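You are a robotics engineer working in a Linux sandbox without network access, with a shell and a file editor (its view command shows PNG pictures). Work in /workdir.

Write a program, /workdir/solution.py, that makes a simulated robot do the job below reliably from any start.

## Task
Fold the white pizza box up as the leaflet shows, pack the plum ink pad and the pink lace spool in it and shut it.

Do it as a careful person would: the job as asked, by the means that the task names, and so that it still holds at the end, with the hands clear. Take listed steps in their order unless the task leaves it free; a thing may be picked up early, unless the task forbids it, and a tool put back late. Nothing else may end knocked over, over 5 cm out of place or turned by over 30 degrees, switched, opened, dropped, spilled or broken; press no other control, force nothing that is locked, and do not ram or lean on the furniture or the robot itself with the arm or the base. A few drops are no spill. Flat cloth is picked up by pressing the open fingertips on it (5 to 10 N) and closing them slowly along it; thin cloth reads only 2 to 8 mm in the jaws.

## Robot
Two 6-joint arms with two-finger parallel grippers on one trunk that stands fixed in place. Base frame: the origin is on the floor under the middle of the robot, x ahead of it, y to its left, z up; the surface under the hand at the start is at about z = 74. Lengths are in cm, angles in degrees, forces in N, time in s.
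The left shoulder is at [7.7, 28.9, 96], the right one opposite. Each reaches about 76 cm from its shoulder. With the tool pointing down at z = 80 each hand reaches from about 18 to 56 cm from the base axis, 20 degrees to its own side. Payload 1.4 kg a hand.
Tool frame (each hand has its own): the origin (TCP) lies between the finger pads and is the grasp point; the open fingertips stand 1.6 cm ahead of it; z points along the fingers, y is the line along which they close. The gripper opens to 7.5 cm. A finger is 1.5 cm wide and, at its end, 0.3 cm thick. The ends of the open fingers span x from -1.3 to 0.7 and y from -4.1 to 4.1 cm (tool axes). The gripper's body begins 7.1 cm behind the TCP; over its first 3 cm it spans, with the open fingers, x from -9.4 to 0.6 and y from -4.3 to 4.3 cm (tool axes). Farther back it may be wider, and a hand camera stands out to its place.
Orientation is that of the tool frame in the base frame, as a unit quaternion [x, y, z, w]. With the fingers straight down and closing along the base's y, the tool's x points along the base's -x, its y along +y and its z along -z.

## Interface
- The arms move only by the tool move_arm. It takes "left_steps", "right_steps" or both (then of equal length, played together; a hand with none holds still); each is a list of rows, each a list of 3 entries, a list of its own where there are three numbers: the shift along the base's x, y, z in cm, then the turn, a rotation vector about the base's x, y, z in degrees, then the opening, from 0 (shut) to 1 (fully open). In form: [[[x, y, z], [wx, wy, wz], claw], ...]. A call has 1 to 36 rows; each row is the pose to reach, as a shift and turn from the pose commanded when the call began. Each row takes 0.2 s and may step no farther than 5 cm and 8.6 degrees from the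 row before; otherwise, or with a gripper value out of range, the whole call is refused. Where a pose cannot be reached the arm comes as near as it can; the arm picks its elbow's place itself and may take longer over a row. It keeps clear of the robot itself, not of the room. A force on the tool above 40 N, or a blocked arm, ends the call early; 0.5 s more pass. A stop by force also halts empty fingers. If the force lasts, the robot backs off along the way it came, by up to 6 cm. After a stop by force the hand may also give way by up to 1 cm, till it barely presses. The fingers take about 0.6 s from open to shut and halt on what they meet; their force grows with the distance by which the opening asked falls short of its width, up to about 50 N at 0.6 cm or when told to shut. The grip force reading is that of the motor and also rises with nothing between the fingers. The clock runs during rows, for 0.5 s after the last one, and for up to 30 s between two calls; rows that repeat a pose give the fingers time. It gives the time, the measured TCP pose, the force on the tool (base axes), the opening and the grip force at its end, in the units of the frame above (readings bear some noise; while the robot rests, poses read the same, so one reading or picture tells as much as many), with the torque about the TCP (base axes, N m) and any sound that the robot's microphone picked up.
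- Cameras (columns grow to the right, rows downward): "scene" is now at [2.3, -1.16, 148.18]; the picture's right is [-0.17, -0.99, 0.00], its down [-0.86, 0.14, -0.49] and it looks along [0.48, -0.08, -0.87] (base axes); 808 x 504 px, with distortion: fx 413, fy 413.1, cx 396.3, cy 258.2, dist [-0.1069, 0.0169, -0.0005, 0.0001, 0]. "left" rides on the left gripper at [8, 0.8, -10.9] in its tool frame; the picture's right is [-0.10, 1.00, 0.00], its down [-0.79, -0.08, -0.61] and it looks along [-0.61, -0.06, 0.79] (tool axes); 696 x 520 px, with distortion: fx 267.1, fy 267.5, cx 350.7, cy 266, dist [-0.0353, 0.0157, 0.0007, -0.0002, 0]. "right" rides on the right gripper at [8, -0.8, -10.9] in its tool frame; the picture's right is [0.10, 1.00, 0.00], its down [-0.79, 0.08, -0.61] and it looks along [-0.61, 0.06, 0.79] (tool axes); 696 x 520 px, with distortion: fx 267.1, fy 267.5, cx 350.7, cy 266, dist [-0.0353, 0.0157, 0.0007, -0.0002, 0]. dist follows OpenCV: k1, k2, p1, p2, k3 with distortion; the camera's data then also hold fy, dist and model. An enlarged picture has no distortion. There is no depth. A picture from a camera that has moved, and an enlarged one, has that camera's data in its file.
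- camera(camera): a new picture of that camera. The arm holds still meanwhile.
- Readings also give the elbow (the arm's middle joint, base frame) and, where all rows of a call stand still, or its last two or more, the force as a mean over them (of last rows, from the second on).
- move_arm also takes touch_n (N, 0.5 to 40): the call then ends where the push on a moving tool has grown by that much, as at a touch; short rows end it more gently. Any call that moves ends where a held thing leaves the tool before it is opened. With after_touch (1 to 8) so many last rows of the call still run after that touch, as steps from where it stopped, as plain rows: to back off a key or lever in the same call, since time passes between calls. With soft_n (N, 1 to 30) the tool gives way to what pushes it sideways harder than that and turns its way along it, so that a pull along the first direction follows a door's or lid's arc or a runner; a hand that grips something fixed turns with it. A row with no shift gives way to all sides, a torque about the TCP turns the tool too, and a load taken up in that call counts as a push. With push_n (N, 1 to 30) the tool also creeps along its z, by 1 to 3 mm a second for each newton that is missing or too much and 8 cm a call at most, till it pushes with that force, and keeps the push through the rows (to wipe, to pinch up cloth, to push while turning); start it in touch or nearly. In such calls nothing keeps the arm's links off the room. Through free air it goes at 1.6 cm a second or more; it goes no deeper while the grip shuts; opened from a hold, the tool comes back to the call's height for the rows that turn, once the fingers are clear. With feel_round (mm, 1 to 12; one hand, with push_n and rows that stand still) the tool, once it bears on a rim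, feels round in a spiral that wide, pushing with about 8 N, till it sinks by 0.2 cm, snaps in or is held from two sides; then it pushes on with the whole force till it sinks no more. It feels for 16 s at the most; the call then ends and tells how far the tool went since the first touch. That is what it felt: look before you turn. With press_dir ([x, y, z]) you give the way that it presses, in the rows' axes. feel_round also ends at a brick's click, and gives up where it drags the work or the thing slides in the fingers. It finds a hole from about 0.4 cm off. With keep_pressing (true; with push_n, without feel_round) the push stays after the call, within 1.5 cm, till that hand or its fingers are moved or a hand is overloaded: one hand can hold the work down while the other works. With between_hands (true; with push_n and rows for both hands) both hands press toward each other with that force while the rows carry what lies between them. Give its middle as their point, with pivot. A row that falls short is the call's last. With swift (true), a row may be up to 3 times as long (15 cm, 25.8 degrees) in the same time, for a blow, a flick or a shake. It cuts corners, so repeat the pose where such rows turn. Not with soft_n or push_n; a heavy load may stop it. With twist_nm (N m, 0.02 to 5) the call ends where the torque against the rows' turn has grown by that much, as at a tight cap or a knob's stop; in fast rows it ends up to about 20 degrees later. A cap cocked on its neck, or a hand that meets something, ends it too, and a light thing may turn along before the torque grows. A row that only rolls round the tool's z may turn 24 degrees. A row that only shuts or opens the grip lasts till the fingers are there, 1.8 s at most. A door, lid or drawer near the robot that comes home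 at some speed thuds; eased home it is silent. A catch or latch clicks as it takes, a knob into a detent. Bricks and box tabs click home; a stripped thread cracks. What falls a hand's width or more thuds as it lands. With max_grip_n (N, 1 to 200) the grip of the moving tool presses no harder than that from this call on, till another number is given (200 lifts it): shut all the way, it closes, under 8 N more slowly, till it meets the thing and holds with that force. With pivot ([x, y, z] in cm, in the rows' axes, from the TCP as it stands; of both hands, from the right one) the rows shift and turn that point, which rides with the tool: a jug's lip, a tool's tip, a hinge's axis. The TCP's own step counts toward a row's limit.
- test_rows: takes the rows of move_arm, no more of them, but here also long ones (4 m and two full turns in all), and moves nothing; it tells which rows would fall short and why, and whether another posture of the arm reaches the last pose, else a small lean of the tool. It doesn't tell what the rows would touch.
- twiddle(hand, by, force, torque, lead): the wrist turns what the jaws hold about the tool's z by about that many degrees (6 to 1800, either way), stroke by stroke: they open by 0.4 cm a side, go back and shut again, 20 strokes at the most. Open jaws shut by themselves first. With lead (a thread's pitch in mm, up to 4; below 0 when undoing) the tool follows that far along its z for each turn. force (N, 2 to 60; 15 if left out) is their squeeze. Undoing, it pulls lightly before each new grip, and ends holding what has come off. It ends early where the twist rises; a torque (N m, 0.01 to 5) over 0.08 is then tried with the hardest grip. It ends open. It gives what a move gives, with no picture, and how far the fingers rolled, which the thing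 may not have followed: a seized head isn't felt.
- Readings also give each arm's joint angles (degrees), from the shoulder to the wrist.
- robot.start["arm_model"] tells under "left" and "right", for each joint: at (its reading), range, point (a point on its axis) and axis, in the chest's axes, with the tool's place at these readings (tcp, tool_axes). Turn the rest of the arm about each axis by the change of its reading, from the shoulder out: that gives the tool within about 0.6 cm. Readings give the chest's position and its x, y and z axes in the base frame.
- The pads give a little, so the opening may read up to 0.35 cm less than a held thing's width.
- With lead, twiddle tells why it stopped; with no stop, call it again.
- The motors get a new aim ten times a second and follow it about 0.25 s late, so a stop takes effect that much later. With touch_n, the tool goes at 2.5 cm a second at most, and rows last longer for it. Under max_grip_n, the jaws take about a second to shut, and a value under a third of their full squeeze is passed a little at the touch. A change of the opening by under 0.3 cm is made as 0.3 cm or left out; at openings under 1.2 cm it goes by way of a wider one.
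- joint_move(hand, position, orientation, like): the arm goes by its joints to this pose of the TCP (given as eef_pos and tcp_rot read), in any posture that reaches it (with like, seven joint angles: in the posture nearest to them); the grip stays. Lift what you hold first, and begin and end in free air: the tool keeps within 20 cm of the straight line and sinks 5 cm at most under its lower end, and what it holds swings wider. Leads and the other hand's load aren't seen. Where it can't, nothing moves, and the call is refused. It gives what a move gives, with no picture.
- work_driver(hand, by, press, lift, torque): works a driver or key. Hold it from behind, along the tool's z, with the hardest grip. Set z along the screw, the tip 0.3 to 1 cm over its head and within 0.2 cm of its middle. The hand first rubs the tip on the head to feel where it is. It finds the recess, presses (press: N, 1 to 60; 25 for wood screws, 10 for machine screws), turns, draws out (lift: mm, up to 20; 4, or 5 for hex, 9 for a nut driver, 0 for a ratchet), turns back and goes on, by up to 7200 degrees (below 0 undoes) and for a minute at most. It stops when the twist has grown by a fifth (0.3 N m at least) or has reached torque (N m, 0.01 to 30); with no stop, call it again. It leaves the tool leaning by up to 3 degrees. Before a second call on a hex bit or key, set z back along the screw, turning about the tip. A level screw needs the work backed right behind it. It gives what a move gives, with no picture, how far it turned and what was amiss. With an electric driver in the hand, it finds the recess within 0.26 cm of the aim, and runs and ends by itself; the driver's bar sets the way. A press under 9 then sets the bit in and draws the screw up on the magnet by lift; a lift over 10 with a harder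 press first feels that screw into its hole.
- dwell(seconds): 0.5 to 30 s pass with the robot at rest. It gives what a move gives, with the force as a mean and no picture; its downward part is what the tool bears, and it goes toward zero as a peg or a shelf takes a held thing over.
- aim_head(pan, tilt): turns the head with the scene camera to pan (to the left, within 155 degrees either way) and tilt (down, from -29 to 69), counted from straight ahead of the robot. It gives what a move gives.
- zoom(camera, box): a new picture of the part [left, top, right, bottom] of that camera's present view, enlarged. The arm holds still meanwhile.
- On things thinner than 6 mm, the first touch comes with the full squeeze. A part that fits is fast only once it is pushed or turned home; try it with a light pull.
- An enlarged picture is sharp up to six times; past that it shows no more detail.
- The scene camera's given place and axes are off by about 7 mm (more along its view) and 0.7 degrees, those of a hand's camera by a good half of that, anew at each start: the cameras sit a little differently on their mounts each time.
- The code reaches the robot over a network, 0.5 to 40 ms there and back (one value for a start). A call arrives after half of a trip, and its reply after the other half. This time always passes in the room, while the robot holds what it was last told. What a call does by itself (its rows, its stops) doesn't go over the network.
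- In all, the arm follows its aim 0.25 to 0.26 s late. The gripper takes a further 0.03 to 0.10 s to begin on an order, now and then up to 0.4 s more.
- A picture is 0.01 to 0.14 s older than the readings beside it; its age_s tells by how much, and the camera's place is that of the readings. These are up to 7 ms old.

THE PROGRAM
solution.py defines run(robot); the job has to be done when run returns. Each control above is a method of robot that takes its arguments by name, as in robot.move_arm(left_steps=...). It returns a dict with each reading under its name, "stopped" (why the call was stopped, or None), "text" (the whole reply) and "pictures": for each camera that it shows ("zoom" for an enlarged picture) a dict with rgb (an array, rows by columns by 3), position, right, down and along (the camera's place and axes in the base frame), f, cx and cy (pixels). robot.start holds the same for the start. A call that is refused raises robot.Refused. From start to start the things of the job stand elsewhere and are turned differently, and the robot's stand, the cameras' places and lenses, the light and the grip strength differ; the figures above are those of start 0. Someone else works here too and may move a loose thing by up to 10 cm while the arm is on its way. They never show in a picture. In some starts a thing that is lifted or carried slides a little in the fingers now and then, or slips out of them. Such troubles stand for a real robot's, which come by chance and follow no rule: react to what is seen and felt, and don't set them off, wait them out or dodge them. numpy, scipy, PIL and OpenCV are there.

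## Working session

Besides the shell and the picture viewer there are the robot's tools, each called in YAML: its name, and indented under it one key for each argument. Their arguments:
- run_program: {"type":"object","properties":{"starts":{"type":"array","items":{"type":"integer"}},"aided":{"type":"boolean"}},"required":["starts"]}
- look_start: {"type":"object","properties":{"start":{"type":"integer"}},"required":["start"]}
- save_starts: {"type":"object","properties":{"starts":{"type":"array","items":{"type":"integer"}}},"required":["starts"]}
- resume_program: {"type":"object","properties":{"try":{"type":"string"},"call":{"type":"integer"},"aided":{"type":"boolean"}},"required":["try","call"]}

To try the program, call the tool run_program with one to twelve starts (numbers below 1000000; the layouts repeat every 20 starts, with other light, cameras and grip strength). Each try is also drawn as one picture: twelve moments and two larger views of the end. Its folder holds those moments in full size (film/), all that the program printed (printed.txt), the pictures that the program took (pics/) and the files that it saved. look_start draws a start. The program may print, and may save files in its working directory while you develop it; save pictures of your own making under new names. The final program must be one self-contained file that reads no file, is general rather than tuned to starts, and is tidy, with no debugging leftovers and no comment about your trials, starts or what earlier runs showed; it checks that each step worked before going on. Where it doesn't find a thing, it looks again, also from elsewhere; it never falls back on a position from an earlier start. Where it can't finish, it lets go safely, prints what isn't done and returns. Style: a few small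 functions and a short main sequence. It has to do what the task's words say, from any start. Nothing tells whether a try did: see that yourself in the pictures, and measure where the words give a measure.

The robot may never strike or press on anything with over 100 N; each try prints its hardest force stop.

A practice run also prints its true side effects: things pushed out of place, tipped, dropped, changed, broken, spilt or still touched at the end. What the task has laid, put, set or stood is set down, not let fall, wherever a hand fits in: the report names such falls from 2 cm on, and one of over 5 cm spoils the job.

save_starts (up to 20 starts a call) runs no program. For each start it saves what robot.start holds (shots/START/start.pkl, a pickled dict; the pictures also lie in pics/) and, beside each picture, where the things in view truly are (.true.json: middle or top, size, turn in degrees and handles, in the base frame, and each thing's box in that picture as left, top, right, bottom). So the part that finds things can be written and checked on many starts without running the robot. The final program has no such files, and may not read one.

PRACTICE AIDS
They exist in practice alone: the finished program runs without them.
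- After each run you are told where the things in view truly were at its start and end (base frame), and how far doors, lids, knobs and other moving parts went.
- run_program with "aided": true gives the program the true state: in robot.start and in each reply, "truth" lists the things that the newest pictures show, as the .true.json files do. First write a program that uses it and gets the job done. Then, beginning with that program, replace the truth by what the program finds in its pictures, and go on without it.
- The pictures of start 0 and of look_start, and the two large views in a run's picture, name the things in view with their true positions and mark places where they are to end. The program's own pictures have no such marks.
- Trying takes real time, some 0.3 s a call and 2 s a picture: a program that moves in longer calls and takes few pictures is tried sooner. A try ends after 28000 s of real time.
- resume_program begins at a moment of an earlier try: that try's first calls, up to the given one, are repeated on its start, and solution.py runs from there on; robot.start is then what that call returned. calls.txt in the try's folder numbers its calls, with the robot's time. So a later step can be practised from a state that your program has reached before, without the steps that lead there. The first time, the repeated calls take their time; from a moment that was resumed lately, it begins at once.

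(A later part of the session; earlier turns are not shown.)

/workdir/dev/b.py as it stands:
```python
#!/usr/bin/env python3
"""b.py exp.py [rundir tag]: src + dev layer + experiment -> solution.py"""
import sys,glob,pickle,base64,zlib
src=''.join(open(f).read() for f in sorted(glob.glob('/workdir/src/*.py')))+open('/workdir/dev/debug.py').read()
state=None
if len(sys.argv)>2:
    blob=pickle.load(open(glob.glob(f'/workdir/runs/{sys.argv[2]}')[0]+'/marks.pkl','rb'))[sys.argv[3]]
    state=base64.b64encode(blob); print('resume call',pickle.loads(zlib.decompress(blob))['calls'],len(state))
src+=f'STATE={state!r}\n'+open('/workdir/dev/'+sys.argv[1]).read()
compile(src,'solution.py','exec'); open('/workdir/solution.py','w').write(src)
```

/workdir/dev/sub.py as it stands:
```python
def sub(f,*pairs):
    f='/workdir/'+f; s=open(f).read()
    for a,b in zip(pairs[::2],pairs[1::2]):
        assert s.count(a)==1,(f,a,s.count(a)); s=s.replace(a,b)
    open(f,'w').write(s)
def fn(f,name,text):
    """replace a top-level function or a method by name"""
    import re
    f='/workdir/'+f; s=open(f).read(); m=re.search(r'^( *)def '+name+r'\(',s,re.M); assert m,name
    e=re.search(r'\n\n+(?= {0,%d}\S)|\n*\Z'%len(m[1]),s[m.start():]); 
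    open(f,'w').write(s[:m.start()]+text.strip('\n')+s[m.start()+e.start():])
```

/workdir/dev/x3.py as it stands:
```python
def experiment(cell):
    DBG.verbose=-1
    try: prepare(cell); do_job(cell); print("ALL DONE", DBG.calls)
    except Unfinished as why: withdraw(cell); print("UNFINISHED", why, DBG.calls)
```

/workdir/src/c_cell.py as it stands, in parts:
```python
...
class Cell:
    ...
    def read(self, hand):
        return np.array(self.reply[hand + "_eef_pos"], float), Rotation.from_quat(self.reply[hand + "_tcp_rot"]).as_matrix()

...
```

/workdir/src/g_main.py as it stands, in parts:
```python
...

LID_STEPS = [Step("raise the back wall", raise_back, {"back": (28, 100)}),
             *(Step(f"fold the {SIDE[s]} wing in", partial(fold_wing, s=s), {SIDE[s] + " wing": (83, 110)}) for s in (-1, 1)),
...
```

```bash
cd /workdir; cat src/b_seeing.py
```

```text
# ---------------------------------------------------------------- seeing

class Camera:
    """A picture, with the place and the lens that it was taken through."""

    def __init__(self, picture):
        self.image = cv2.GaussianBlur(picture["rgb"].astype(np.float32), (0, 0), 0.8) + 1
        self.p = np.array(picture["position"], float)
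        left, _, right = np.linalg.svd(np.column_stack([picture[axis] for axis in ("right", "down", "along")]))
        self.R = left @ right
        self.f = np.array([picture["f"], picture.get("fy", picture["f"])], float)
        self.c = np.array([picture["cx"], picture["cy"]], float)
        self.dist = np.array(picture.get("dist", np.zeros(5)), float)

    def at(self, p, R):
        other = copy.copy(self)
        other.p, other.R = p, R
        return other

    def nudged(self, x, centre):
        R = turn(x[3:])
        return self.at(centre + R @ (self.p - centre) + x[:3], R @ self.R)

    def pixels(self, points):
        d = (np.asarray(points) - self.p) @ self.R
        xy = d[..., :2] / np.maximum(d[..., 2:], 0.1)
        r2 = np.minimum((xy**2).sum(-1, keepdims=True), 4.0)
        k1, k2, p1, p2 = self.dist[:4]
        skew = 2 * xy[..., :1] * xy[..., 1:] * [p1, p2] + (r2 + 2 * xy**2) * [p2, p1]
        return self.c + self.f * (xy * (1 + k1 * r2 + k2 * r2**2) + skew)

    def on_level(self, pixels, z):
        K = np.array([[self.f[0], 0, self.c[0]], [0, self.f[1], self.c[1]], [0, 0, 1]])
        xy = cv2.undistortPoints(np.array(pixels, float).reshape(-1, 1, 2), K, self.dist).reshape(-1, 2)
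        rays = np.column_stack([xy, np.ones(len(xy))]) @ self.R.T
        return self.p + rays * ((z - self.p[2]) / rays[:, 2:])

    def whiteness(self):
        return 2 * self.image[..., 2] / (self.image[..., 0] + self.image[..., 1])

    def dark(self, share):
        brightness = self.image.max(2)
        return (brightness < share * np.percentile(brightness[::4, ::4], 90)).astype(np.uint8)

    def from_above(self, image):
        """The image laid on the table, in the cells of GRID."""
        return cv2.remap(image, self.pixels(GRID).astype(np.float32), None, cv2.INTER_LINEAR)


CELL = 0.5
GRID = np.dstack([*np.meshgrid(np.arange(10, 90, CELL), np.arange(-65, 65, CELL), indexing="ij"), np.full((160, 260), TABLE)])


def sample(image, pixels):
    return map_coordinates(image, [pixels[..., 1], pixels[..., 0]], order=1, cval=np.nan)


def fill(canvas, polygons, value):
    for polygon in np.clip(polygons, -2000, 4000):
        cv2.fillPoly(canvas, [np.round(16 * polygon).astype(np.int32)], value, shift=4)
    return canvas


def climb(score, x, directions, steps):
    """Pattern search for the greatest score."""
    best = score(x)
    for step in steps:
        for _ in range(10):
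            before = best
            for direction in directions:
                for trial in (x + step * direction, x - step * direction):
                    value = score(trial)
                    if value > best:
                        x, best = trial, value
                        break
            if best == before:
                break
    return x, best


def cut_edges(length, clear):
    """The blank's cut edges in short pieces: panel number, both ends and outward normal of each."""
    outlines = [np.array(panel[3], np.float32) for panel in PANELS.values()]
    pieces = []
    for number, outline in enumerate(outlines):
        for a, b in zip(outline, np.roll(outline, -1, 0)):
            normal = unit([(b - a)[1], (a - b)[0]])
            stops = np.linspace(a, b, int(np.linalg.norm(b - a) / length) + 1)
            for start, end in zip(stops, stops[1:]):
                beyond = [tuple(map(float, (start + end) / 2 + d * normal)) for d in clear]
                if all(cv2.pointPolygonTest(other, point, False) < 0 for other in outlines for point in beyond):
                    pieces.append((number, [[*start, 0], [*end, 0]], [*normal, 0]))
    return [np.array(column) for column in zip(*pieces)]


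CUT_PANEL, CUT_ENDS, CUT_NORMAL = cut_edges(0.9, (0.1, 0.35))
_, RIM_ENDS, RIM_NORMAL = cut_edges(0.5, (0.15, 0.5, 0.9))
FACES = np.array([[(u, v, 0) for u, v in (panel[3] + panel[3][-1:] * 12)[:12]] for panel in PANELS.values()])
SLOTS = np.array([[(s * u, v, CARD) for u, v in ((3, 7), (6.5, 7), (6.5, 7.5), (3, 7.5))] for s in SIDE])


def skin_of(box, angles):
    """Points all over the card."""
    R, t = (np.array(column) for column in zip(*folded(angles).values()))
    edges = np.hstack(np.linspace(FACES, np.roll(FACES, 1, axis=1), 14))
    flat = np.hstack(np.linspace(edges, (FACES.min(1) + FACES.max(1))[:, None] / 2, 3, endpoint=False))
    return np.unique((flat @ R.transpose(0, 2, 1) + t[:, None]).reshape(-1, 3).round(1), axis=0) @ box[1].T + box[0]


def drawn(cam, box, angles, canvas):
    """Marks on the canvas where the camera would see level faces of the card (1), steep ones (2) and cut edges (4)."""
    cam = cam.at(box[1].T @ (cam.p - box[0]), box[1].T @ cam.R)
    R, t = (np.array(column) for column in zip(*folded(angles).values()))
    half = CARD / 2 * R[:, None, :, 2]
    faces = FACES @ R.transpose(0, 2, 1) + t[:, None]
    steep = R[:, 2, 2] * np.sign(((cam.p - t) * R[:, :, 2]).sum(1)) < 0.4
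    both_faces = cam.pixels(np.stack([faces + half, faces - half], axis=1))
    for panel in np.argsort(faces[..., 2].min(1) + faces[..., 2].max(1)):
        fill(canvas, both_faces[panel], 1 + int(steep[panel]))
    ends = CUT_ENDS @ R[CUT_PANEL].transpose(0, 2, 1) + t[CUT_PANEL, None]
    middle, eye = (ends.mean(1) - t[:, None]) @ R, (cam.p - t[:, None]) @ R
    share = middle[..., 2:] / (middle[..., 2:] - eye[..., 2:] + 1e-9)
    hit = (middle + share * (eye - middle))[..., :2]
    covered = (hit > FACES.min(1)[:, None, :2]) & (hit < FACES.max(1)[:, None, :2]) & (share > 0.003) & (share < 1)
    facing_eye = ((eye[CUT_PANEL, 0] - CUT_ENDS[:, 0]) * CUT_NORMAL).sum(1) > 0
    strips = np.hstack([ends + half[CUT_PANEL], (ends - half[CUT_PANEL])[:, ::-1]])
    shown = cam.pixels(np.vstack([strips[facing_eye & ~covered.all(2).any(0)], SLOTS]))
    return cv2.fillPoly(canvas, list(np.round(16 * np.clip(shown, -2000, 4000)).astype(np.int32)), 4, shift=4)


def hidden_by_robot(cam, arms):
    mask = cv2.dilate(cv2.morphologyEx(cam.dark(0.4), cv2.MORPH_OPEN, np.ones((7, 7))), np.ones((7, 7)))
    for arm in arms:
        for point in np.vstack([np.linspace(a, b, 12) for a, b in zip(arm.points[1:4], arm.points[2:5])]):
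            depth = (point - cam.p) @ cam.R[:, 2]
            if depth > 10:
                cv2.circle(mask, tuple(map(int, cam.pixels(point))), int(7.5 * cam.f[0] / depth), 1, -1)
    return mask > 0


def card_evidence(cam, hidden, white):
    """1 where the picture is as white as card, -1 where it shows wood or a cut edge, 0 where unknown."""
    return np.where(hidden, 0, np.clip((cam.whiteness() / white - 0.9) / 0.045, -1, 1)).astype(np.float32)


def edge_evidence(cam):
    """Near 1 on thin brown lines, such as the card's cut edges."""
    lines = cv2.morphologyEx(cam.image[..., 0] / (cam.image[..., 2] + 8), cv2.MORPH_TOPHAT, np.ones((9, 9)))
    return cv2.GaussianBlur(np.clip((lines - 0.05) / 0.2, 0, 1), (0, 0), 1.2)


def flat_template(yaw, size=150):
    faces = (FACES @ turn(yaw * UP).T)[..., 1::-1]
    return fill(np.zeros((size, size), np.uint8), faces / CELL + size // 2, 1)


def find_blank(cam, hidden):
    """How well the flat blank's shape is found (up to 1), how white it is there, and its place."""
    found = []
    for white in (0.88, 0.94, 1.0, 1.06):
        padded = cv2.copyMakeBorder(cam.from_above(card_evidence(cam, hidden, white)), 75, 75, 75, 75, cv2.BORDER_CONSTANT, value=0)
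        for yaw in range(-60, 61, 3):
            inside = flat_template(yaw)
            around = cv2.dilate(inside, np.ones((9, 9))) - inside
            template = (inside / inside.sum() - around / around.sum()).astype(np.float32) / 2
            _, best, _, (column, row) = cv2.minMaxLoc(cv2.matchTemplate(padded, template, cv2.TM_CCORR)[:-1, :-1])
            found.append((best, white, (*GRID[row, column, :2], yaw)))
    return max(found)


def search_box(cam, faces, backdrop, place, angles):
    """Where round this place the box's drawing covers the most card."""
    def cover(x):
        return faces[drawn(cam, box_at(*x), angles, backdrop.copy()) == 1].sum()

    shifts = np.arange(-12, 13, 3)
    return max((place + (x, y, yaw) for x in shifts for y in shifts for yaw in range(-30, 31, 15)), key=cover)


def fit_box(cam, faces, backdrop, place, angles, free):
    """Shifts the box and bends its free creases till its drawing agrees best with the picture."""
    def drawing(x, canvas):
        return drawn(cam, box_at(*x[:3]), {**angles, **dict(zip(free, x[3:]))}, canvas)

    def score(x, edge_weight):
        marks = drawing(x, backdrop.copy())
        agreement = [cv2.mean(image, marks & mark)[0] * cv2.countNonZero(marks & mark) for mark, image in gains.items()]
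        return np.dot(agreement, (1, 1, edge_weight)) - trust @ np.minimum(abs(x - guess)[3:], 40)

    def refined(x, edge_weights):
        for edge_weight in edge_weights:
            merit = partial(score, edge_weight=edge_weight)
            for bend in bends:
                trials = x + np.outer(np.arange(-150, 151, 3), bend)
                x = max([x, *(trial for trial in trials if (lowest < trial[3:]).all() and (trial[3:] < highest).all())], key=merit)
            x, best = climb(merit, x, shifts + [10 * bend for bend in bends], (0.3, 0.12, 0.05))
        return x, best

    guess = np.r_[place, [angles[name] for name in free]]
    trust = np.array([15 if name == "far" else 3 for name in free])    # the far side looks much the same at 15 and at 50 degrees
    gains = {1: faces, 2: np.maximum(faces, -0.15), 4: edge_evidence(cam) * (faces != 0)}   # steep faces take on the table's colour
    axes, lowest = np.eye(len(guess)), np.array([-75 if "ear" in name else -8 for name in free])
    highest = np.array([100 if name in ("back", "lid") else 125 for name in free])
    shifts = [axes[0], axes[1], 4 * axes[2], 4 * axes[2] - 0.45 * axes[0]]
    bends = list(axes[3:]) + [axes[3 + i] - axes[3 + j] for i, a in enumerate(free) for j, b in enumerate(free) if PANELS[b][0] == a]
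    shifted, _ = climb(partial(score, edge_weight=0), guess, shifts, (2, 0.7, 0.25))
    nearby = np.arange(-6, 7) * 0.45
    nudged = max((guess + x * axes[0] + y * axes[1] for x in nearby for y in nearby), key=partial(score, edge_weight=9))
    x, _ = max(refined(shifted, (0, 4, 9)), refined(nudged, (4, 9)), key=lambda result: result[1])
    covered = faces[drawing(x, np.zeros_like(backdrop)) == 1]
    return x[:3], dict(zip(free, x[3:])), covered.sum() / (abs(covered).sum() + 1)


def fit_flat(cam, centre, box, reaches, cm, deg):
    """Moves the camera about centre till the flat blank's rim lies on the picture's edges.

    Returns the camera, how firmly the picture holds it, and the number of rim points that fit.
    """
    points, normals = (RIM_ENDS.mean(1) + CARD * UP) @ box[1].T + box[0], RIM_NORMAL @ box[1].T
    dark = cv2.dilate(cam.dark(0.3), np.ones((5, 5))).astype(np.float32)
    x, prior = np.zeros(6), np.repeat([1 / cm, 1 / deg], 3) ** 2
    for reach in reaches:
        now = cam.nudged(x, centre)
        at = now.pixels(points)
        out = (now.pixels(points + 0.05 * np.cross(UP, normals)) - at)[:, ::-1] * [1, -1]
        out *= np.sign(((now.pixels(points + 0.05 * normals) - at) * out).sum(1))[:, None]
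        out /= np.linalg.norm(out, axis=1, keepdims=True) + 1e-9
        line = at[:, None] + out[:, None] * np.arange(-reach, reach + 0.1, 0.25)[:, None]
        image, gap = (250 * cam.whiteness(), 2) if reach > 4 else (cam.image[..., 2], 1)
        step = np.nan_to_num(sample(image, line - gap * out[:, None]) - sample(image, line + gap * out[:, None]))
        step[sample(dark, line) > 0] = 0
        ok = (step.max(1) > 10) & ((points - now.p) @ now.R[:, 2] > 0.45 * np.linalg.norm(points - now.p, axis=1))
        found = line[np.arange(len(points)), step.argmax(1)][ok]

        def miss(y):
            return ((cam.nudged(y, centre).pixels(points[ok]) - found) * out[ok]).sum(1)

        scale = max(0.5, reach / 4)
        for _ in range(4):
            r = miss(x)
            J = np.column_stack([(miss(x + 1e-3 * axis) - r) / 1e-3 for axis in np.eye(6)])
            weight = 1 / (1 + (r / scale) ** 2) / (4 * scale) ** 2
            firmness = J.T @ (J * weight[:, None])
            x = x - np.linalg.solve(firmness + np.diag(prior), J.T @ (weight * r) + prior * x)
    return cam.nudged(x, centre), firmness, int((abs(miss(x)) < 1).sum())


def finger_corners(cam, read, width):
    """The two fingertips' corners in the tool frame and in the hand camera's picture."""
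    points, pixels = TIP + np.outer([-1, 1], (width / 2 + 0.12) * Y), []
    for x, y in (cam.pixels(read[0] + points @ read[1].T) - 20).astype(int):
        grey = cv2.resize(cam.image[y:y + 48, x:x + 40].mean(2), None, fx=6, fy=6, interpolation=cv2.INTER_CUBIC)
        _, labels = cv2.connectedComponents((grey < (np.percentile(grey, 3) + np.median(grey[:40])) / 2).astype(np.uint8))
        rows, columns = np.nonzero(labels == np.bincount(labels[-1], minlength=2)[1:].argmax() + 1)
        if not len(rows):
            return None
        pixels.append([x + (columns[rows < rows.min() + 15].mean() + 0.5) / 6 - 0.5, y + rows.min() / 6 - 0.5])
    return points, np.array(pixels)


Item = namedtuple("Item", "name hand rim height width keep_off colour")
PAD = Item("plum ink pad", "left", np.array([(u * 2.4, v * 3.4, 0) for u in (-1, 1) for v in (-1, 1)]), 1.7, 5.0, 37.0,
           lambda r, g, b: (b > 1.2 * g) & (r > 1.15 * g) & (b > 0.85 * r))
SPOOL = Item("pink lace spool", "right", np.array([(*cs(a), 0) for a in range(0, 360, 20)]) * 2.7, 1.8, 5.4, 28.0,
             lambda r, g, b: (r > 1.3 * g) & (b > 0.9 * g) & (b < 1.22 * g) & (r > 1.12 * b))


def patches(cam, colour):
    """Convex outlines of what may have this colour, be the light warm or cold."""
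    for cast in (0.94, 1.0, 1.06):
        mask = (colour(*(cam.image * [cast, 1, 1 / cast]).transpose(2, 0, 1)) & (cam.image.max(2) > 30)).astype(np.uint8)
        mask = cv2.morphologyEx(cv2.morphologyEx(mask, cv2.MORPH_OPEN, np.ones((2, 2))), cv2.MORPH_CLOSE, np.ones((5, 5)))
        hulls = (cv2.convexHull(contour) for contour in cv2.findContours(mask, cv2.RETR_EXTERNAL, cv2.CHAIN_APPROX_SIMPLE)[0])
        yield from (hull.astype(np.float32) for hull in hulls if cv2.contourArea(hull) > 150)


def find_item(cam, item, near=None):
    """The place (x, y, yaw) of an item that lies flat, from the patch of its colour; None if unseen."""
    def outline(x):
        rim = item.rim @ turn(x[2] * UP).T + [x[0], x[1], TABLE]
        return cv2.convexHull(cam.pixels(np.vstack([rim, rim + item.height * UP])).astype(np.float32))

    def overlap(x):
        mine = outline(x)
        both = cv2.intersectConvexConvex(mine, patch)[0]
        return both / (cv2.contourArea(mine) + cv2.contourArea(patch) - both + 1e-6)

    found = [(0.0, None)]
    for patch in patches(cam, item.colour):
        x, y, _ = cam.on_level(patch.mean(0), TABLE + item.height / 2)[0]
        start = max((np.array([x, y, yaw]) for yaw in range(-90, 90, 15)), key=overlap)
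        if overlap(start) > 0.4 and (near is None or math.dist((x, y), near[:2]) < 14):
            found.append(climb(overlap, start, np.diag([1, 1, 15]), (0.5, 0.2, 0.08, 0.03))[::-1])
    fit, place = max(found, key=lambda pair: pair[0])
    return place if fit > 0.79 else None
```

```bash
cd /workdir; grep -h "look.* back=" runs/09*/trace.txt | grep -o "back=[-0-9]*/[-0-9]* lid=[-0-9]*/[-0-9]*" | python3 -c "
import sys,re,numpy as np
A=np.array([[int(x) for x in re.findall(r'-?\d+',l)] for l in sys.stdin])
A=A[A[:,1]<70]
print(len(A)); 
print('back est min',np.sort(A[:,0])[:15]); print('back true',np.percentile(A[:,1],[0,5,50,95,100])); print('sum est',np.sort(A[:,0]+A[:,2])[:15]); print('sum true',np.percentile(A[:,1]+A[:,3],[0,5,50,95,100]))
e=A[:,0]-A[:,1]; s=A[:,0]+A[:,2]-A[:,1]-A[:,3]; print(np.percentile(e,[0,5,50,95,100]),np.percentile(s,[0,5,50,95,100]))
"
```

```text
124
back est min [ 0  1  2  2  2 13 13 25 25 26 28 30 30 32 32]
back true [-1.   13.15 40.   42.   47.  ]
sum est [-1  0  0  0  1 17 18 23 27 33 38 38 38 38 39]
sum true [-1.   16.15 44.   48.   68.  ]
[-10.    -6.85  -1.     4.    29.  ] [-7. -2.  0.  2. 11.]
```

```bash
cd /workdir; cat > /tmp/e1.py <<'EOF'
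exec(open('/workdir/dev/sub.py').read())
sub('src/g_main.py','{"back": (28, 100)}','{"back": (20, 100), "back+lid": (30, 200)}')
EOF
python3 /tmp/e1.py; cat dev/packtest.py | head -50; python3 dev/b.py x3.py; cp -r src bak/src_095
```

```text
exec(open('/workdir/dev/load.py').read())
def test(cell,item,place,label):
    cell.items={}; hand=item.hand; t=time.time()
    R=attitude_for(cell,item,place,OPEN); things=in_the_way(cell)
    up=above(cell,hand,over(R,place,1,OPEN)).p[2]-TABLE-1.52
    rm=room_among(things,hand,[joints(hand,*over(R,place,w)[:2]) for w in (.4,2.5,5,8)],OPEN)
    u,v,_=in_box_frame(cell,top_of(item,place).mean(0))
    stops=[*(LANE[int(u<-12):] if v<-9 else ()),SPOTS[item.name]]
    *stops,end=((cell.box[0]+cell.box[1]@(*s,0))[:2] for s in stops); end=np.array([*end,place_of(cell.box)[2]])
    R2=attitude_for(cell,item,end,item.width+1.3); ways=low_route(cell,item,[place[:2],*stops,end[:2]],R,R2)
    up2=above(cell,hand,over(R2,end,.7,item.width+1.3)).p[2]-TABLE-1.52
    az=lambda R:'%.0f/%.0f'%(math.degrees(math.atan2(R[1,0],R[0,0])),math.degrees(math.asin(R[2,1])))
    jm=min(within_limits(joints(hand,*cell.model[hand].order(w))).min() for w in ways)
    tr=min((lambda c,r:(np.hypot(*np.maximum(c[:,::2]-TRUNK_CORNER,0).T)+np.minimum((c[:,::2]-TRUNK_CORNER).max(1),0)-r).min())(*spheres(hand,[joints(hand,*cell.model[hand].order(w))],5.4)) for w in ways)
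    print(label,f'uv {u:.0f},{v:.0f}',az(R),f'room {rm:.1f} up {up:.0f} ->',az(R2),f'up {up2:.0f} j{jm:.0f} tr{tr:.1f} h',' '.join(f'{w.p[2]-TABLE-1.52:.0f}' for w in ways[::3]),f'{time.time()-t:.1f}s')
for run in ('094_start32','092_start21'):
    cell=cell_of(run,'pack the plum ink pad'); print(run,place_of(cell.box),cell.angles['back'],cell.angles['lid'])
    r=Rehearsal(cell,try_packing,berth=8); p=r.best_place(); print(p,r.margins(p)); cell.box=box_at(*p)
    B=lambda u,v,yaw=0:np.array([*(cell.box[0]+cell.box[1]@(u,v,0))[:2],yaw])
    for pl in ([53,-50,0],[30,-40,0],[45,-30,0],B(-16,-22),B(-16,-10),B(-13,-4),B(-5.7,-4),B(-5.7,-4.8)): test(cell,SPOOL,np.array(pl,float),'spool')
    for pl in ([32,43,0],[52,43,-30],B(3,16,10),B(3,12),B(3,3.6),B(5.8,2)): test(cell,PAD,np.array(pl,float),'pad')
```

run_program:
  starts: [44,31]
  aided: true

```text
start 44: the program ran to its end; ended at 1170 s after 465 calls; force stops 0; side effects: none; picture: runs/095_start44/film.png
truly, at the start (base frame, cm): white pizza box middle [42.4, -6.3, 74.1], turned -180.0 degrees; plum ink pad middle [50.5, 22.3, 74.8], turned -97.0 degrees; white pizza box inside top [42.4, -6.5, 74.3], turned -180.0 degrees; pink lace spool middle [53.0, -41.4, 74.9], turned -101.0 degrees; white pizza box lid flap middle [42.5, -35.8, 74.1], turned to 0.0 degrees (shut 90.0, open 0.0); white pizza box right lid wing middle [32.4, -26.8, 74.1], turned to 0.0 degrees (shut 90.0, open 0.0); white pizza box lid middle [42.5, -26.5, 74.1], turned to 0.0 degrees (shut 90.0, open 0.0); white pizza box inner wall middle [42.4, 9.4, 74.1], turned to 0.0 degrees (shut 90.0, open 0.0); white pizza box right back ear middle [31.4, -16.6, 74.1], turned to 0.0 degrees (shut 90.0, open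 0.0); pink t-shirt middle [66.5, 45.7, 76.2], its own corners (two of the hem, then the upper outer ends) [[68.8, 40.6, 74.3], [65.9, 46.1, 74.2], [72.7, 48.9, 74.1], [55.0, 41.3, 74.1]], the middle of its top edge [63.0, 50.2, 74.2], 22% lying open; white pizza box wall top middle [42.4, 6.7, 74.1], turned to -0.0 degrees (shut 90.0, open 0.0); white pizza box right front ear middle [31.3, 4.1, 74.1], turned to -0.0 degrees (shut 90.0, open 0.0); white pizza box left lid wing middle [52.5, -26.7, 74.1], turned to 0.0 degrees (shut 90.0, open 0.0)
truly, at the end (base frame, cm): white pizza box middle [44.0, 5.6, 74.1], turned -179.0 degrees; plum ink pad middle [46.7, 8.0, 75.1], turned -88.0 degrees; white pizza box wall top middle [43.9, 13.2, 79.0], turned to 89.1 degrees (shut 90.0, open 0.0); white pizza box front wall middle [43.8, 13.5, 76.6], turned to 89.4 degrees (shut 90.0, open 0.0); white pizza box inner wall middle [43.9, 12.8, 76.6], turned to 90.3 degrees (shut 90.0, open 0.0); white pizza box lid flap middle [43.9, 12.4, 76.3], turned to 84.4 degrees (shut 90.0, open 0.0); white pizza box right side middle [35.4, 5.4, 76.6], turned to 91.4 degrees (shut 90.0, open 0.0); pink t-shirt middle [66.5, 45.7, 76.2], its own corners (two of the hem, then the upper outer ends) [[68.8, 40.6, 74.3], [65.9, 46.1, 74.2], [72.7, 48.9, 74.1], [55.0, 41.3, 74.1]], the middle of its top edge [63.0, 50.2, 74.2], 22% lying open; white pizza box right lid wing middle [35.9, 5.0, 76.8], turned to 91.8 degrees (shut 90.0, open 0.0); white pizza box lid middle [44.0, 4.9, 78.6], turned to 95.0 degrees (shut 90.0, open 0.0)
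truly, parts that move: white pizza box lid flap turns from 90 (shut) to 0 (open) degrees: 0 at the start, -10.4 to 105.8 on the way, 84.4 at the end; white pizza box right lid wing turns from 90 (shut) to 0 (open) degrees: 0 at the start, 0 to 155 on the way, 91.8 at the end; white pizza box lid turns from 90 (shut) to 0 (open) degrees: 0 at the start, -0.4 to 95 on the way, 95 at the end; white pizza box inner wall turns from 90 (shut) to 0 (open) degrees: 0 at the start, 0 to 108.9 on the way, 90.3 at the end; white pizza box right back ear turns from 90 (shut) to 0 (open) degrees: 0 at the start, -70.3 to 151.9 on the way, 90.1 at the end; white pizza box wall top turns from 90 (shut) to 0 (open) degrees: -0 at the start, -0.1 to 97.4 on the way, 89.1 at the end; white pizza box right front ear turns from 90 (shut) to 0 (open) degrees: -0 at the start, -70.4 to 152.2 on the way, 89.6 at the end; white pizza box left lid wing turns from 90 (shut) to 0 (open) degrees: 0 at the start, 0 to 153.1 on the way, 90.7 at the end
ALL DONE 465

start 31: the program ran to its end; ended at 1206 s after 469 calls; force stops 0; side effects: none; picture: runs/095_start31/film.png
truly, at the start (base frame, cm): white pizza box middle [42.2, 14.0, 74.1], turned 170.0 degrees; plum ink pad middle [40.7, 41.0, 74.8], turned -79.0 degrees; white pizza box inside top [42.2, 13.8, 74.3], turned 170.0 degrees; pink lace spool middle [40.3, -29.6, 74.9], turned -73.0 degrees; white pizza box lid flap middle [37.0, -15.0, 74.1], turned to 0.0 degrees (shut 90.0, open 0.0); white pizza box right front ear middle [33.2, 26.3, 74.1], turned to -0.0 degrees (shut 90.0, open 0.0); white pizza box inner wall middle [45.0, 29.5, 74.1], turned to 0.0 degrees (shut 90.0, open 0.0); white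 pizza box wall top middle [44.5, 26.9, 74.1], turned to -0.0 degrees (shut 90.0, open 0.0); white pizza box front wall middle [44.1, 24.2, 74.1], turned to -0.0 degrees (shut 90.0, open 0.0); white pizza box left lid wing middle [48.5, -7.9, 74.1], turned to 0.0 degrees (shut 90.0, open 0.0); white pizza box right side middle [31.3, 15.9, 74.1], turned to 0.0 degrees (shut 90.0, open 0.0); white pizza box lid middle [38.7, -5.8, 74.1], turned to 0.0 degrees (shut 90.0, open 0.0)
truly, at the end (base frame, cm): white pizza box middle [42.5, 9.2, 74.1], turned -173.0 degrees; plum ink pad middle [44.8, 11.4, 75.1], turned -84.0 degrees; white pizza box wall top middle [41.7, 16.8, 79.0], turned to 88.8 degrees (shut 90.0, open 0.0); white pizza box front wall middle [41.6, 17.1, 76.6], turned to 89.4 degrees (shut 90.0, open 0.0); white pizza box inner wall middle [41.7, 16.4, 76.6], turned to 90.9 degrees (shut 90.0, open 0.0); white pizza box lid flap middle [41.8, 16.0, 76.3], turned to 84.0 degrees (shut 90.0, open 0.0); white pizza box right side middle [34.0, 8.2, 76.6], turned to 91.4 degrees (shut 90.0, open 0.0); white pizza box right lid wing middle [34.5, 7.8, 76.8], turned to 92.1 degrees (shut 90.0, open 0.0); white pizza box lid middle [42.6, 8.5, 78.6], turned to 95.0 degrees (shut 90.0, open 0.0); white pizza box left side middle [51.1, 10.2, 76.6], turned to 91.4 degrees (shut 90.0, open 0.0); white pizza box left lid wing middle [50.7, 9.7, 76.8], turned to 91.5 degrees (shut 90.0, open 0.0); pink t-shirt middle [61.5, 60.7, 76.2], its own corners (two of the hem, then the upper outer ends) [[63.8, 55.7, 74.3], [60.9, 61.1, 74.2], [67.7, 64.0, 74.1], [50.0, 56.3, 74.1]], the middle of its top edge [58.0, 65.3, 74.2], 22% lying open
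truly, parts that move: white pizza box lid flap turns from 90 (shut) to 0 (open) degrees: 0 at the start, -8.7 to 104.8 on the way, 84 at the end; white pizza box right front ear turns from 90 (shut) to 0 (open) degrees: -0 at the start, -69.8 to 152.9 on the way, 89.6 at the end; white pizza box inner wall turns from 90 (shut) to 0 (open) degrees: 0 at the start, 0 to 110.2 on the way, 90.9 at the end; white pizza box wall top turns from 90 (shut) to 0 (open) degrees: -0 at the start, -0.1 to 97.9 on the way, 88.8 at the end; white pizza box front wall turns from 90 (shut) to 0 (open) degrees: -0 at the start, -0.6 to 91.4 on the way, 89.4 at the end; white pizza box left lid wing turns from 90 (shut) to 0 (open) degrees: 0 at the start, 0 to 154.2 on the way, 91.5 at the end; white pizza box right side turns from 90 (shut) to 0 (open) degrees: 0 at the start, 0 to 158.2 on the way, 91.4 at the end; white pizza box lid turns from 90 (shut) to 0 (open) degrees: 0 at the start, -0.5 to 95 on the way, 95 at the end
ALL DONE 469
```

View /workdir/runs/095_start44/film.png

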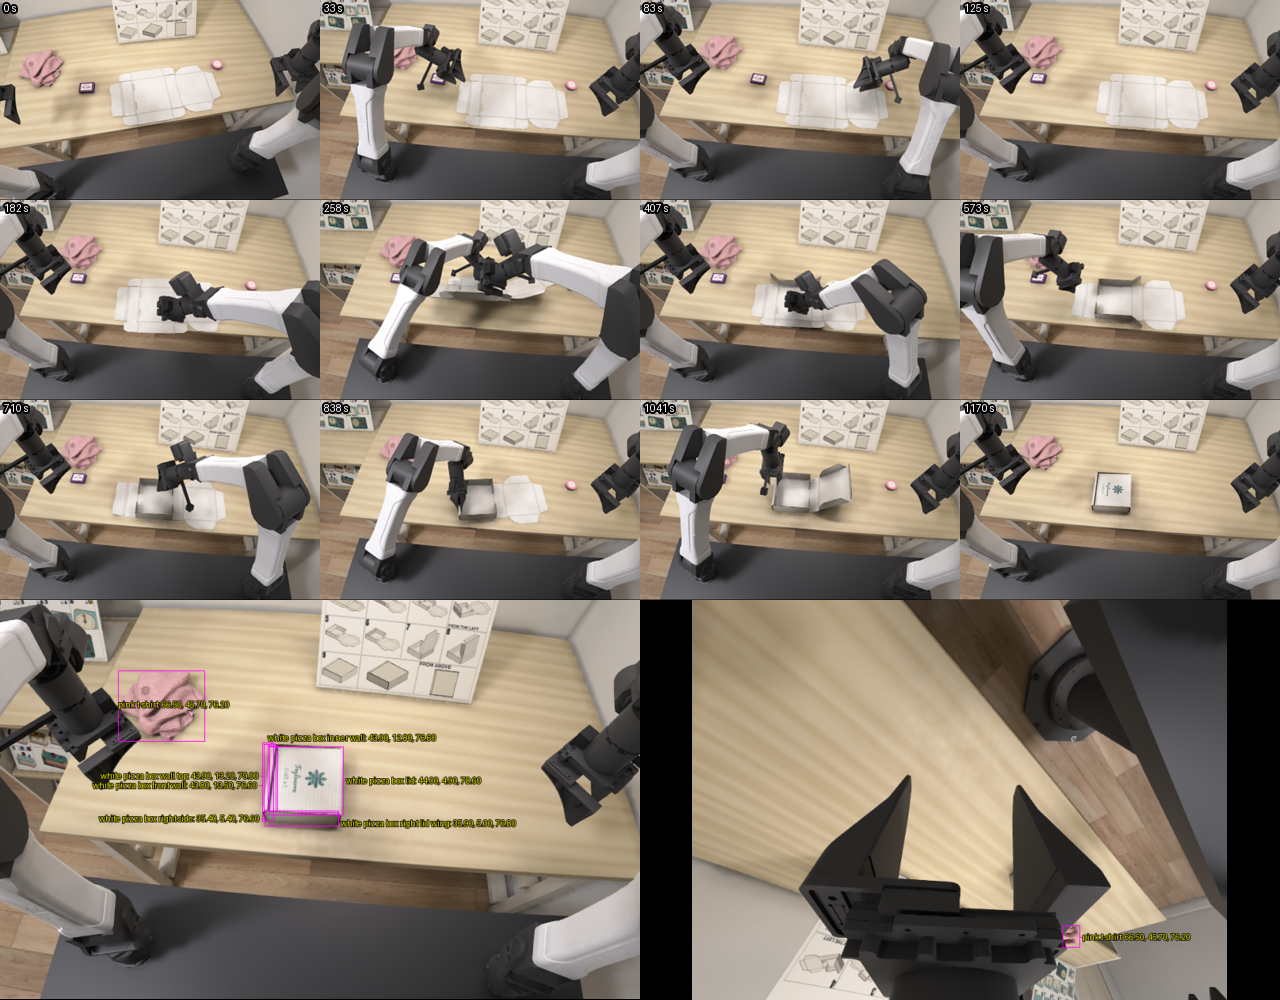

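```bash
cd /workdir; for r in runs/095_*; do echo $r; grep "==\|Stopped\|STOP" $r/trace.txt | grep -v "left the tool" | cut -c1-130; done
```

```text
runs/095_start31
== find the flat box #0-7
== measure the left arm #7-37
== measure the right arm #37-67
== move the plum ink pad out of the way #67-68
== move the pink lace spool out of the way #68-69
== crease the near side #69-118 at [40. 10. -1.] near=10/9 
== crease the far side #118-150 at [40. 9. 3.] far=9/10 
== bend the far side #150-163 at [40. 10. 3.] far=55/56 
== stand the far side up #163-185 at [40. 10. 3.] far=95/95 
== stand the near side up #185-207 at [40. 10. 3.] near=92/93 
== fold the far front ear in #207-224 at [40. 10. 3.] ffe=90/90 
== fold the near front ear in #224-240 at [40. 10. 3.] nfe=92/90 
== fold the far back ear in #240-264 at [39. 8. 2.] fbe=92 
== fold the near back ear in #264-279 at [39. 8. 2.] nbe=91 
== lift the front #279-297 at [39. 8. 2.] front=0/0 inner=15/11 
== raise the front wall #297-319 at [45. 7. -6.] front=49/52 inner=24/12 
== lock the inner wall #319-360 at [44. 4. 10.] front=89/89 
== raise the back wall #360-378 at [43. 10. 6.] back=42/42 lid=-1/0 
== fold the near wing in #378-389 at [46. 13. -2.] nw=92/93 
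== fold the far wing in #389-400 at [42. 11. -12.] fw=92 
== fold the flap in #400-410 at [41. 8. -7.] flap=58 
== pack the plum ink pad #410-429
#442 bring<pack<stow STOP ['right hand out of reach, approached as far as the arm can: row 12 (row 12: joint 4 at its end (1 is at
Stopped: out of reach, approached as far as the arm can: row 12 (row 
#443 back_off<withdraw STOP ['right hand out of reach, approached as far as the arm can: row 8 (row 8: joint 4 at its end (1 is at
Stopped: out of reach, approached as far as the arm can: row 8 (row 8
== pack the pink lace spool #429-450
== pack the plum ink pad #450-452
== shut the lid #452-469 at [43. 10. 6.] back=88 lid=94/95 
runs/095_start44
== find the flat box #0-7
== measure the left arm #7-37
== measure the right arm #37-67
== move the plum ink pad out of the way #67-80
== move the pink lace spool out of the way #80-81
== crease the near side #81-126 at [39. 4. 3.] near=8 
== crease the far side #126-146 at [39. 4. 3.] far=9 NOT DONE
== crease the far side #146-161 at [39. 4. 2.] far=16 
== bend the far side #161-174 at [39. 5. 2.] far=53 
== stand the far side up #174-197 at [39. 5. 2.] far=94 
== stand the near side up #197-219 at [39. 5. 2.] near=94/94 
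== fold the far front ear in #219-237 at [39. 5. 2.] ffe=92/90 
== fold the near front ear in #237-254 at [40. 5. 1.] nfe=91/90 
== fold the far back ear in #254-270 at [40. 5. 2.] fbe=91 
== fold the near back ear in #270-285 at [40. 5. 2.] nbe=90 
== lift the front #285-305 at [40. 5. 1.] front=0/0 inner=15/9 
== raise the front wall #305-320 at [40. 5. 1.] front=48/52 inner=27/11 
== lock the inner wall #320-356 at [40. 4. 9.] front=90/89 
== raise the back wall #356-374 at [39. 6. -2.] back=44/42 lid=2/5 
== fold the near wing in #374-385 at [47. 10. -8.] nw=94/93 
== fold the far wing in #385-396 at [41. 10. -15.] fw=88 
== fold the flap in #396-406 at [41. 7. -6.] flap=60 
== pack the plum ink pad #406-425
#438 bring<pack<stow STOP ['right hand out of reach, approached as far as the arm can: row 11 (row 11: joint 4 at its end (1 is at
Stopped: out of reach, approached as far as the arm can: row 11 (row 
#439 back_off<withdraw STOP ['right hand out of reach, approached as far as the arm can: row 5 (row 5: joint 4 at its end (1 is at
Stopped: out of reach, approached as far as the arm can: row 5 (row 5
== pack the pink lace spool #425-446
== pack the plum ink pad #446-448
== shut the lid #448-465 at [43. 7. 1.] back=87 lid=95/95 
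```

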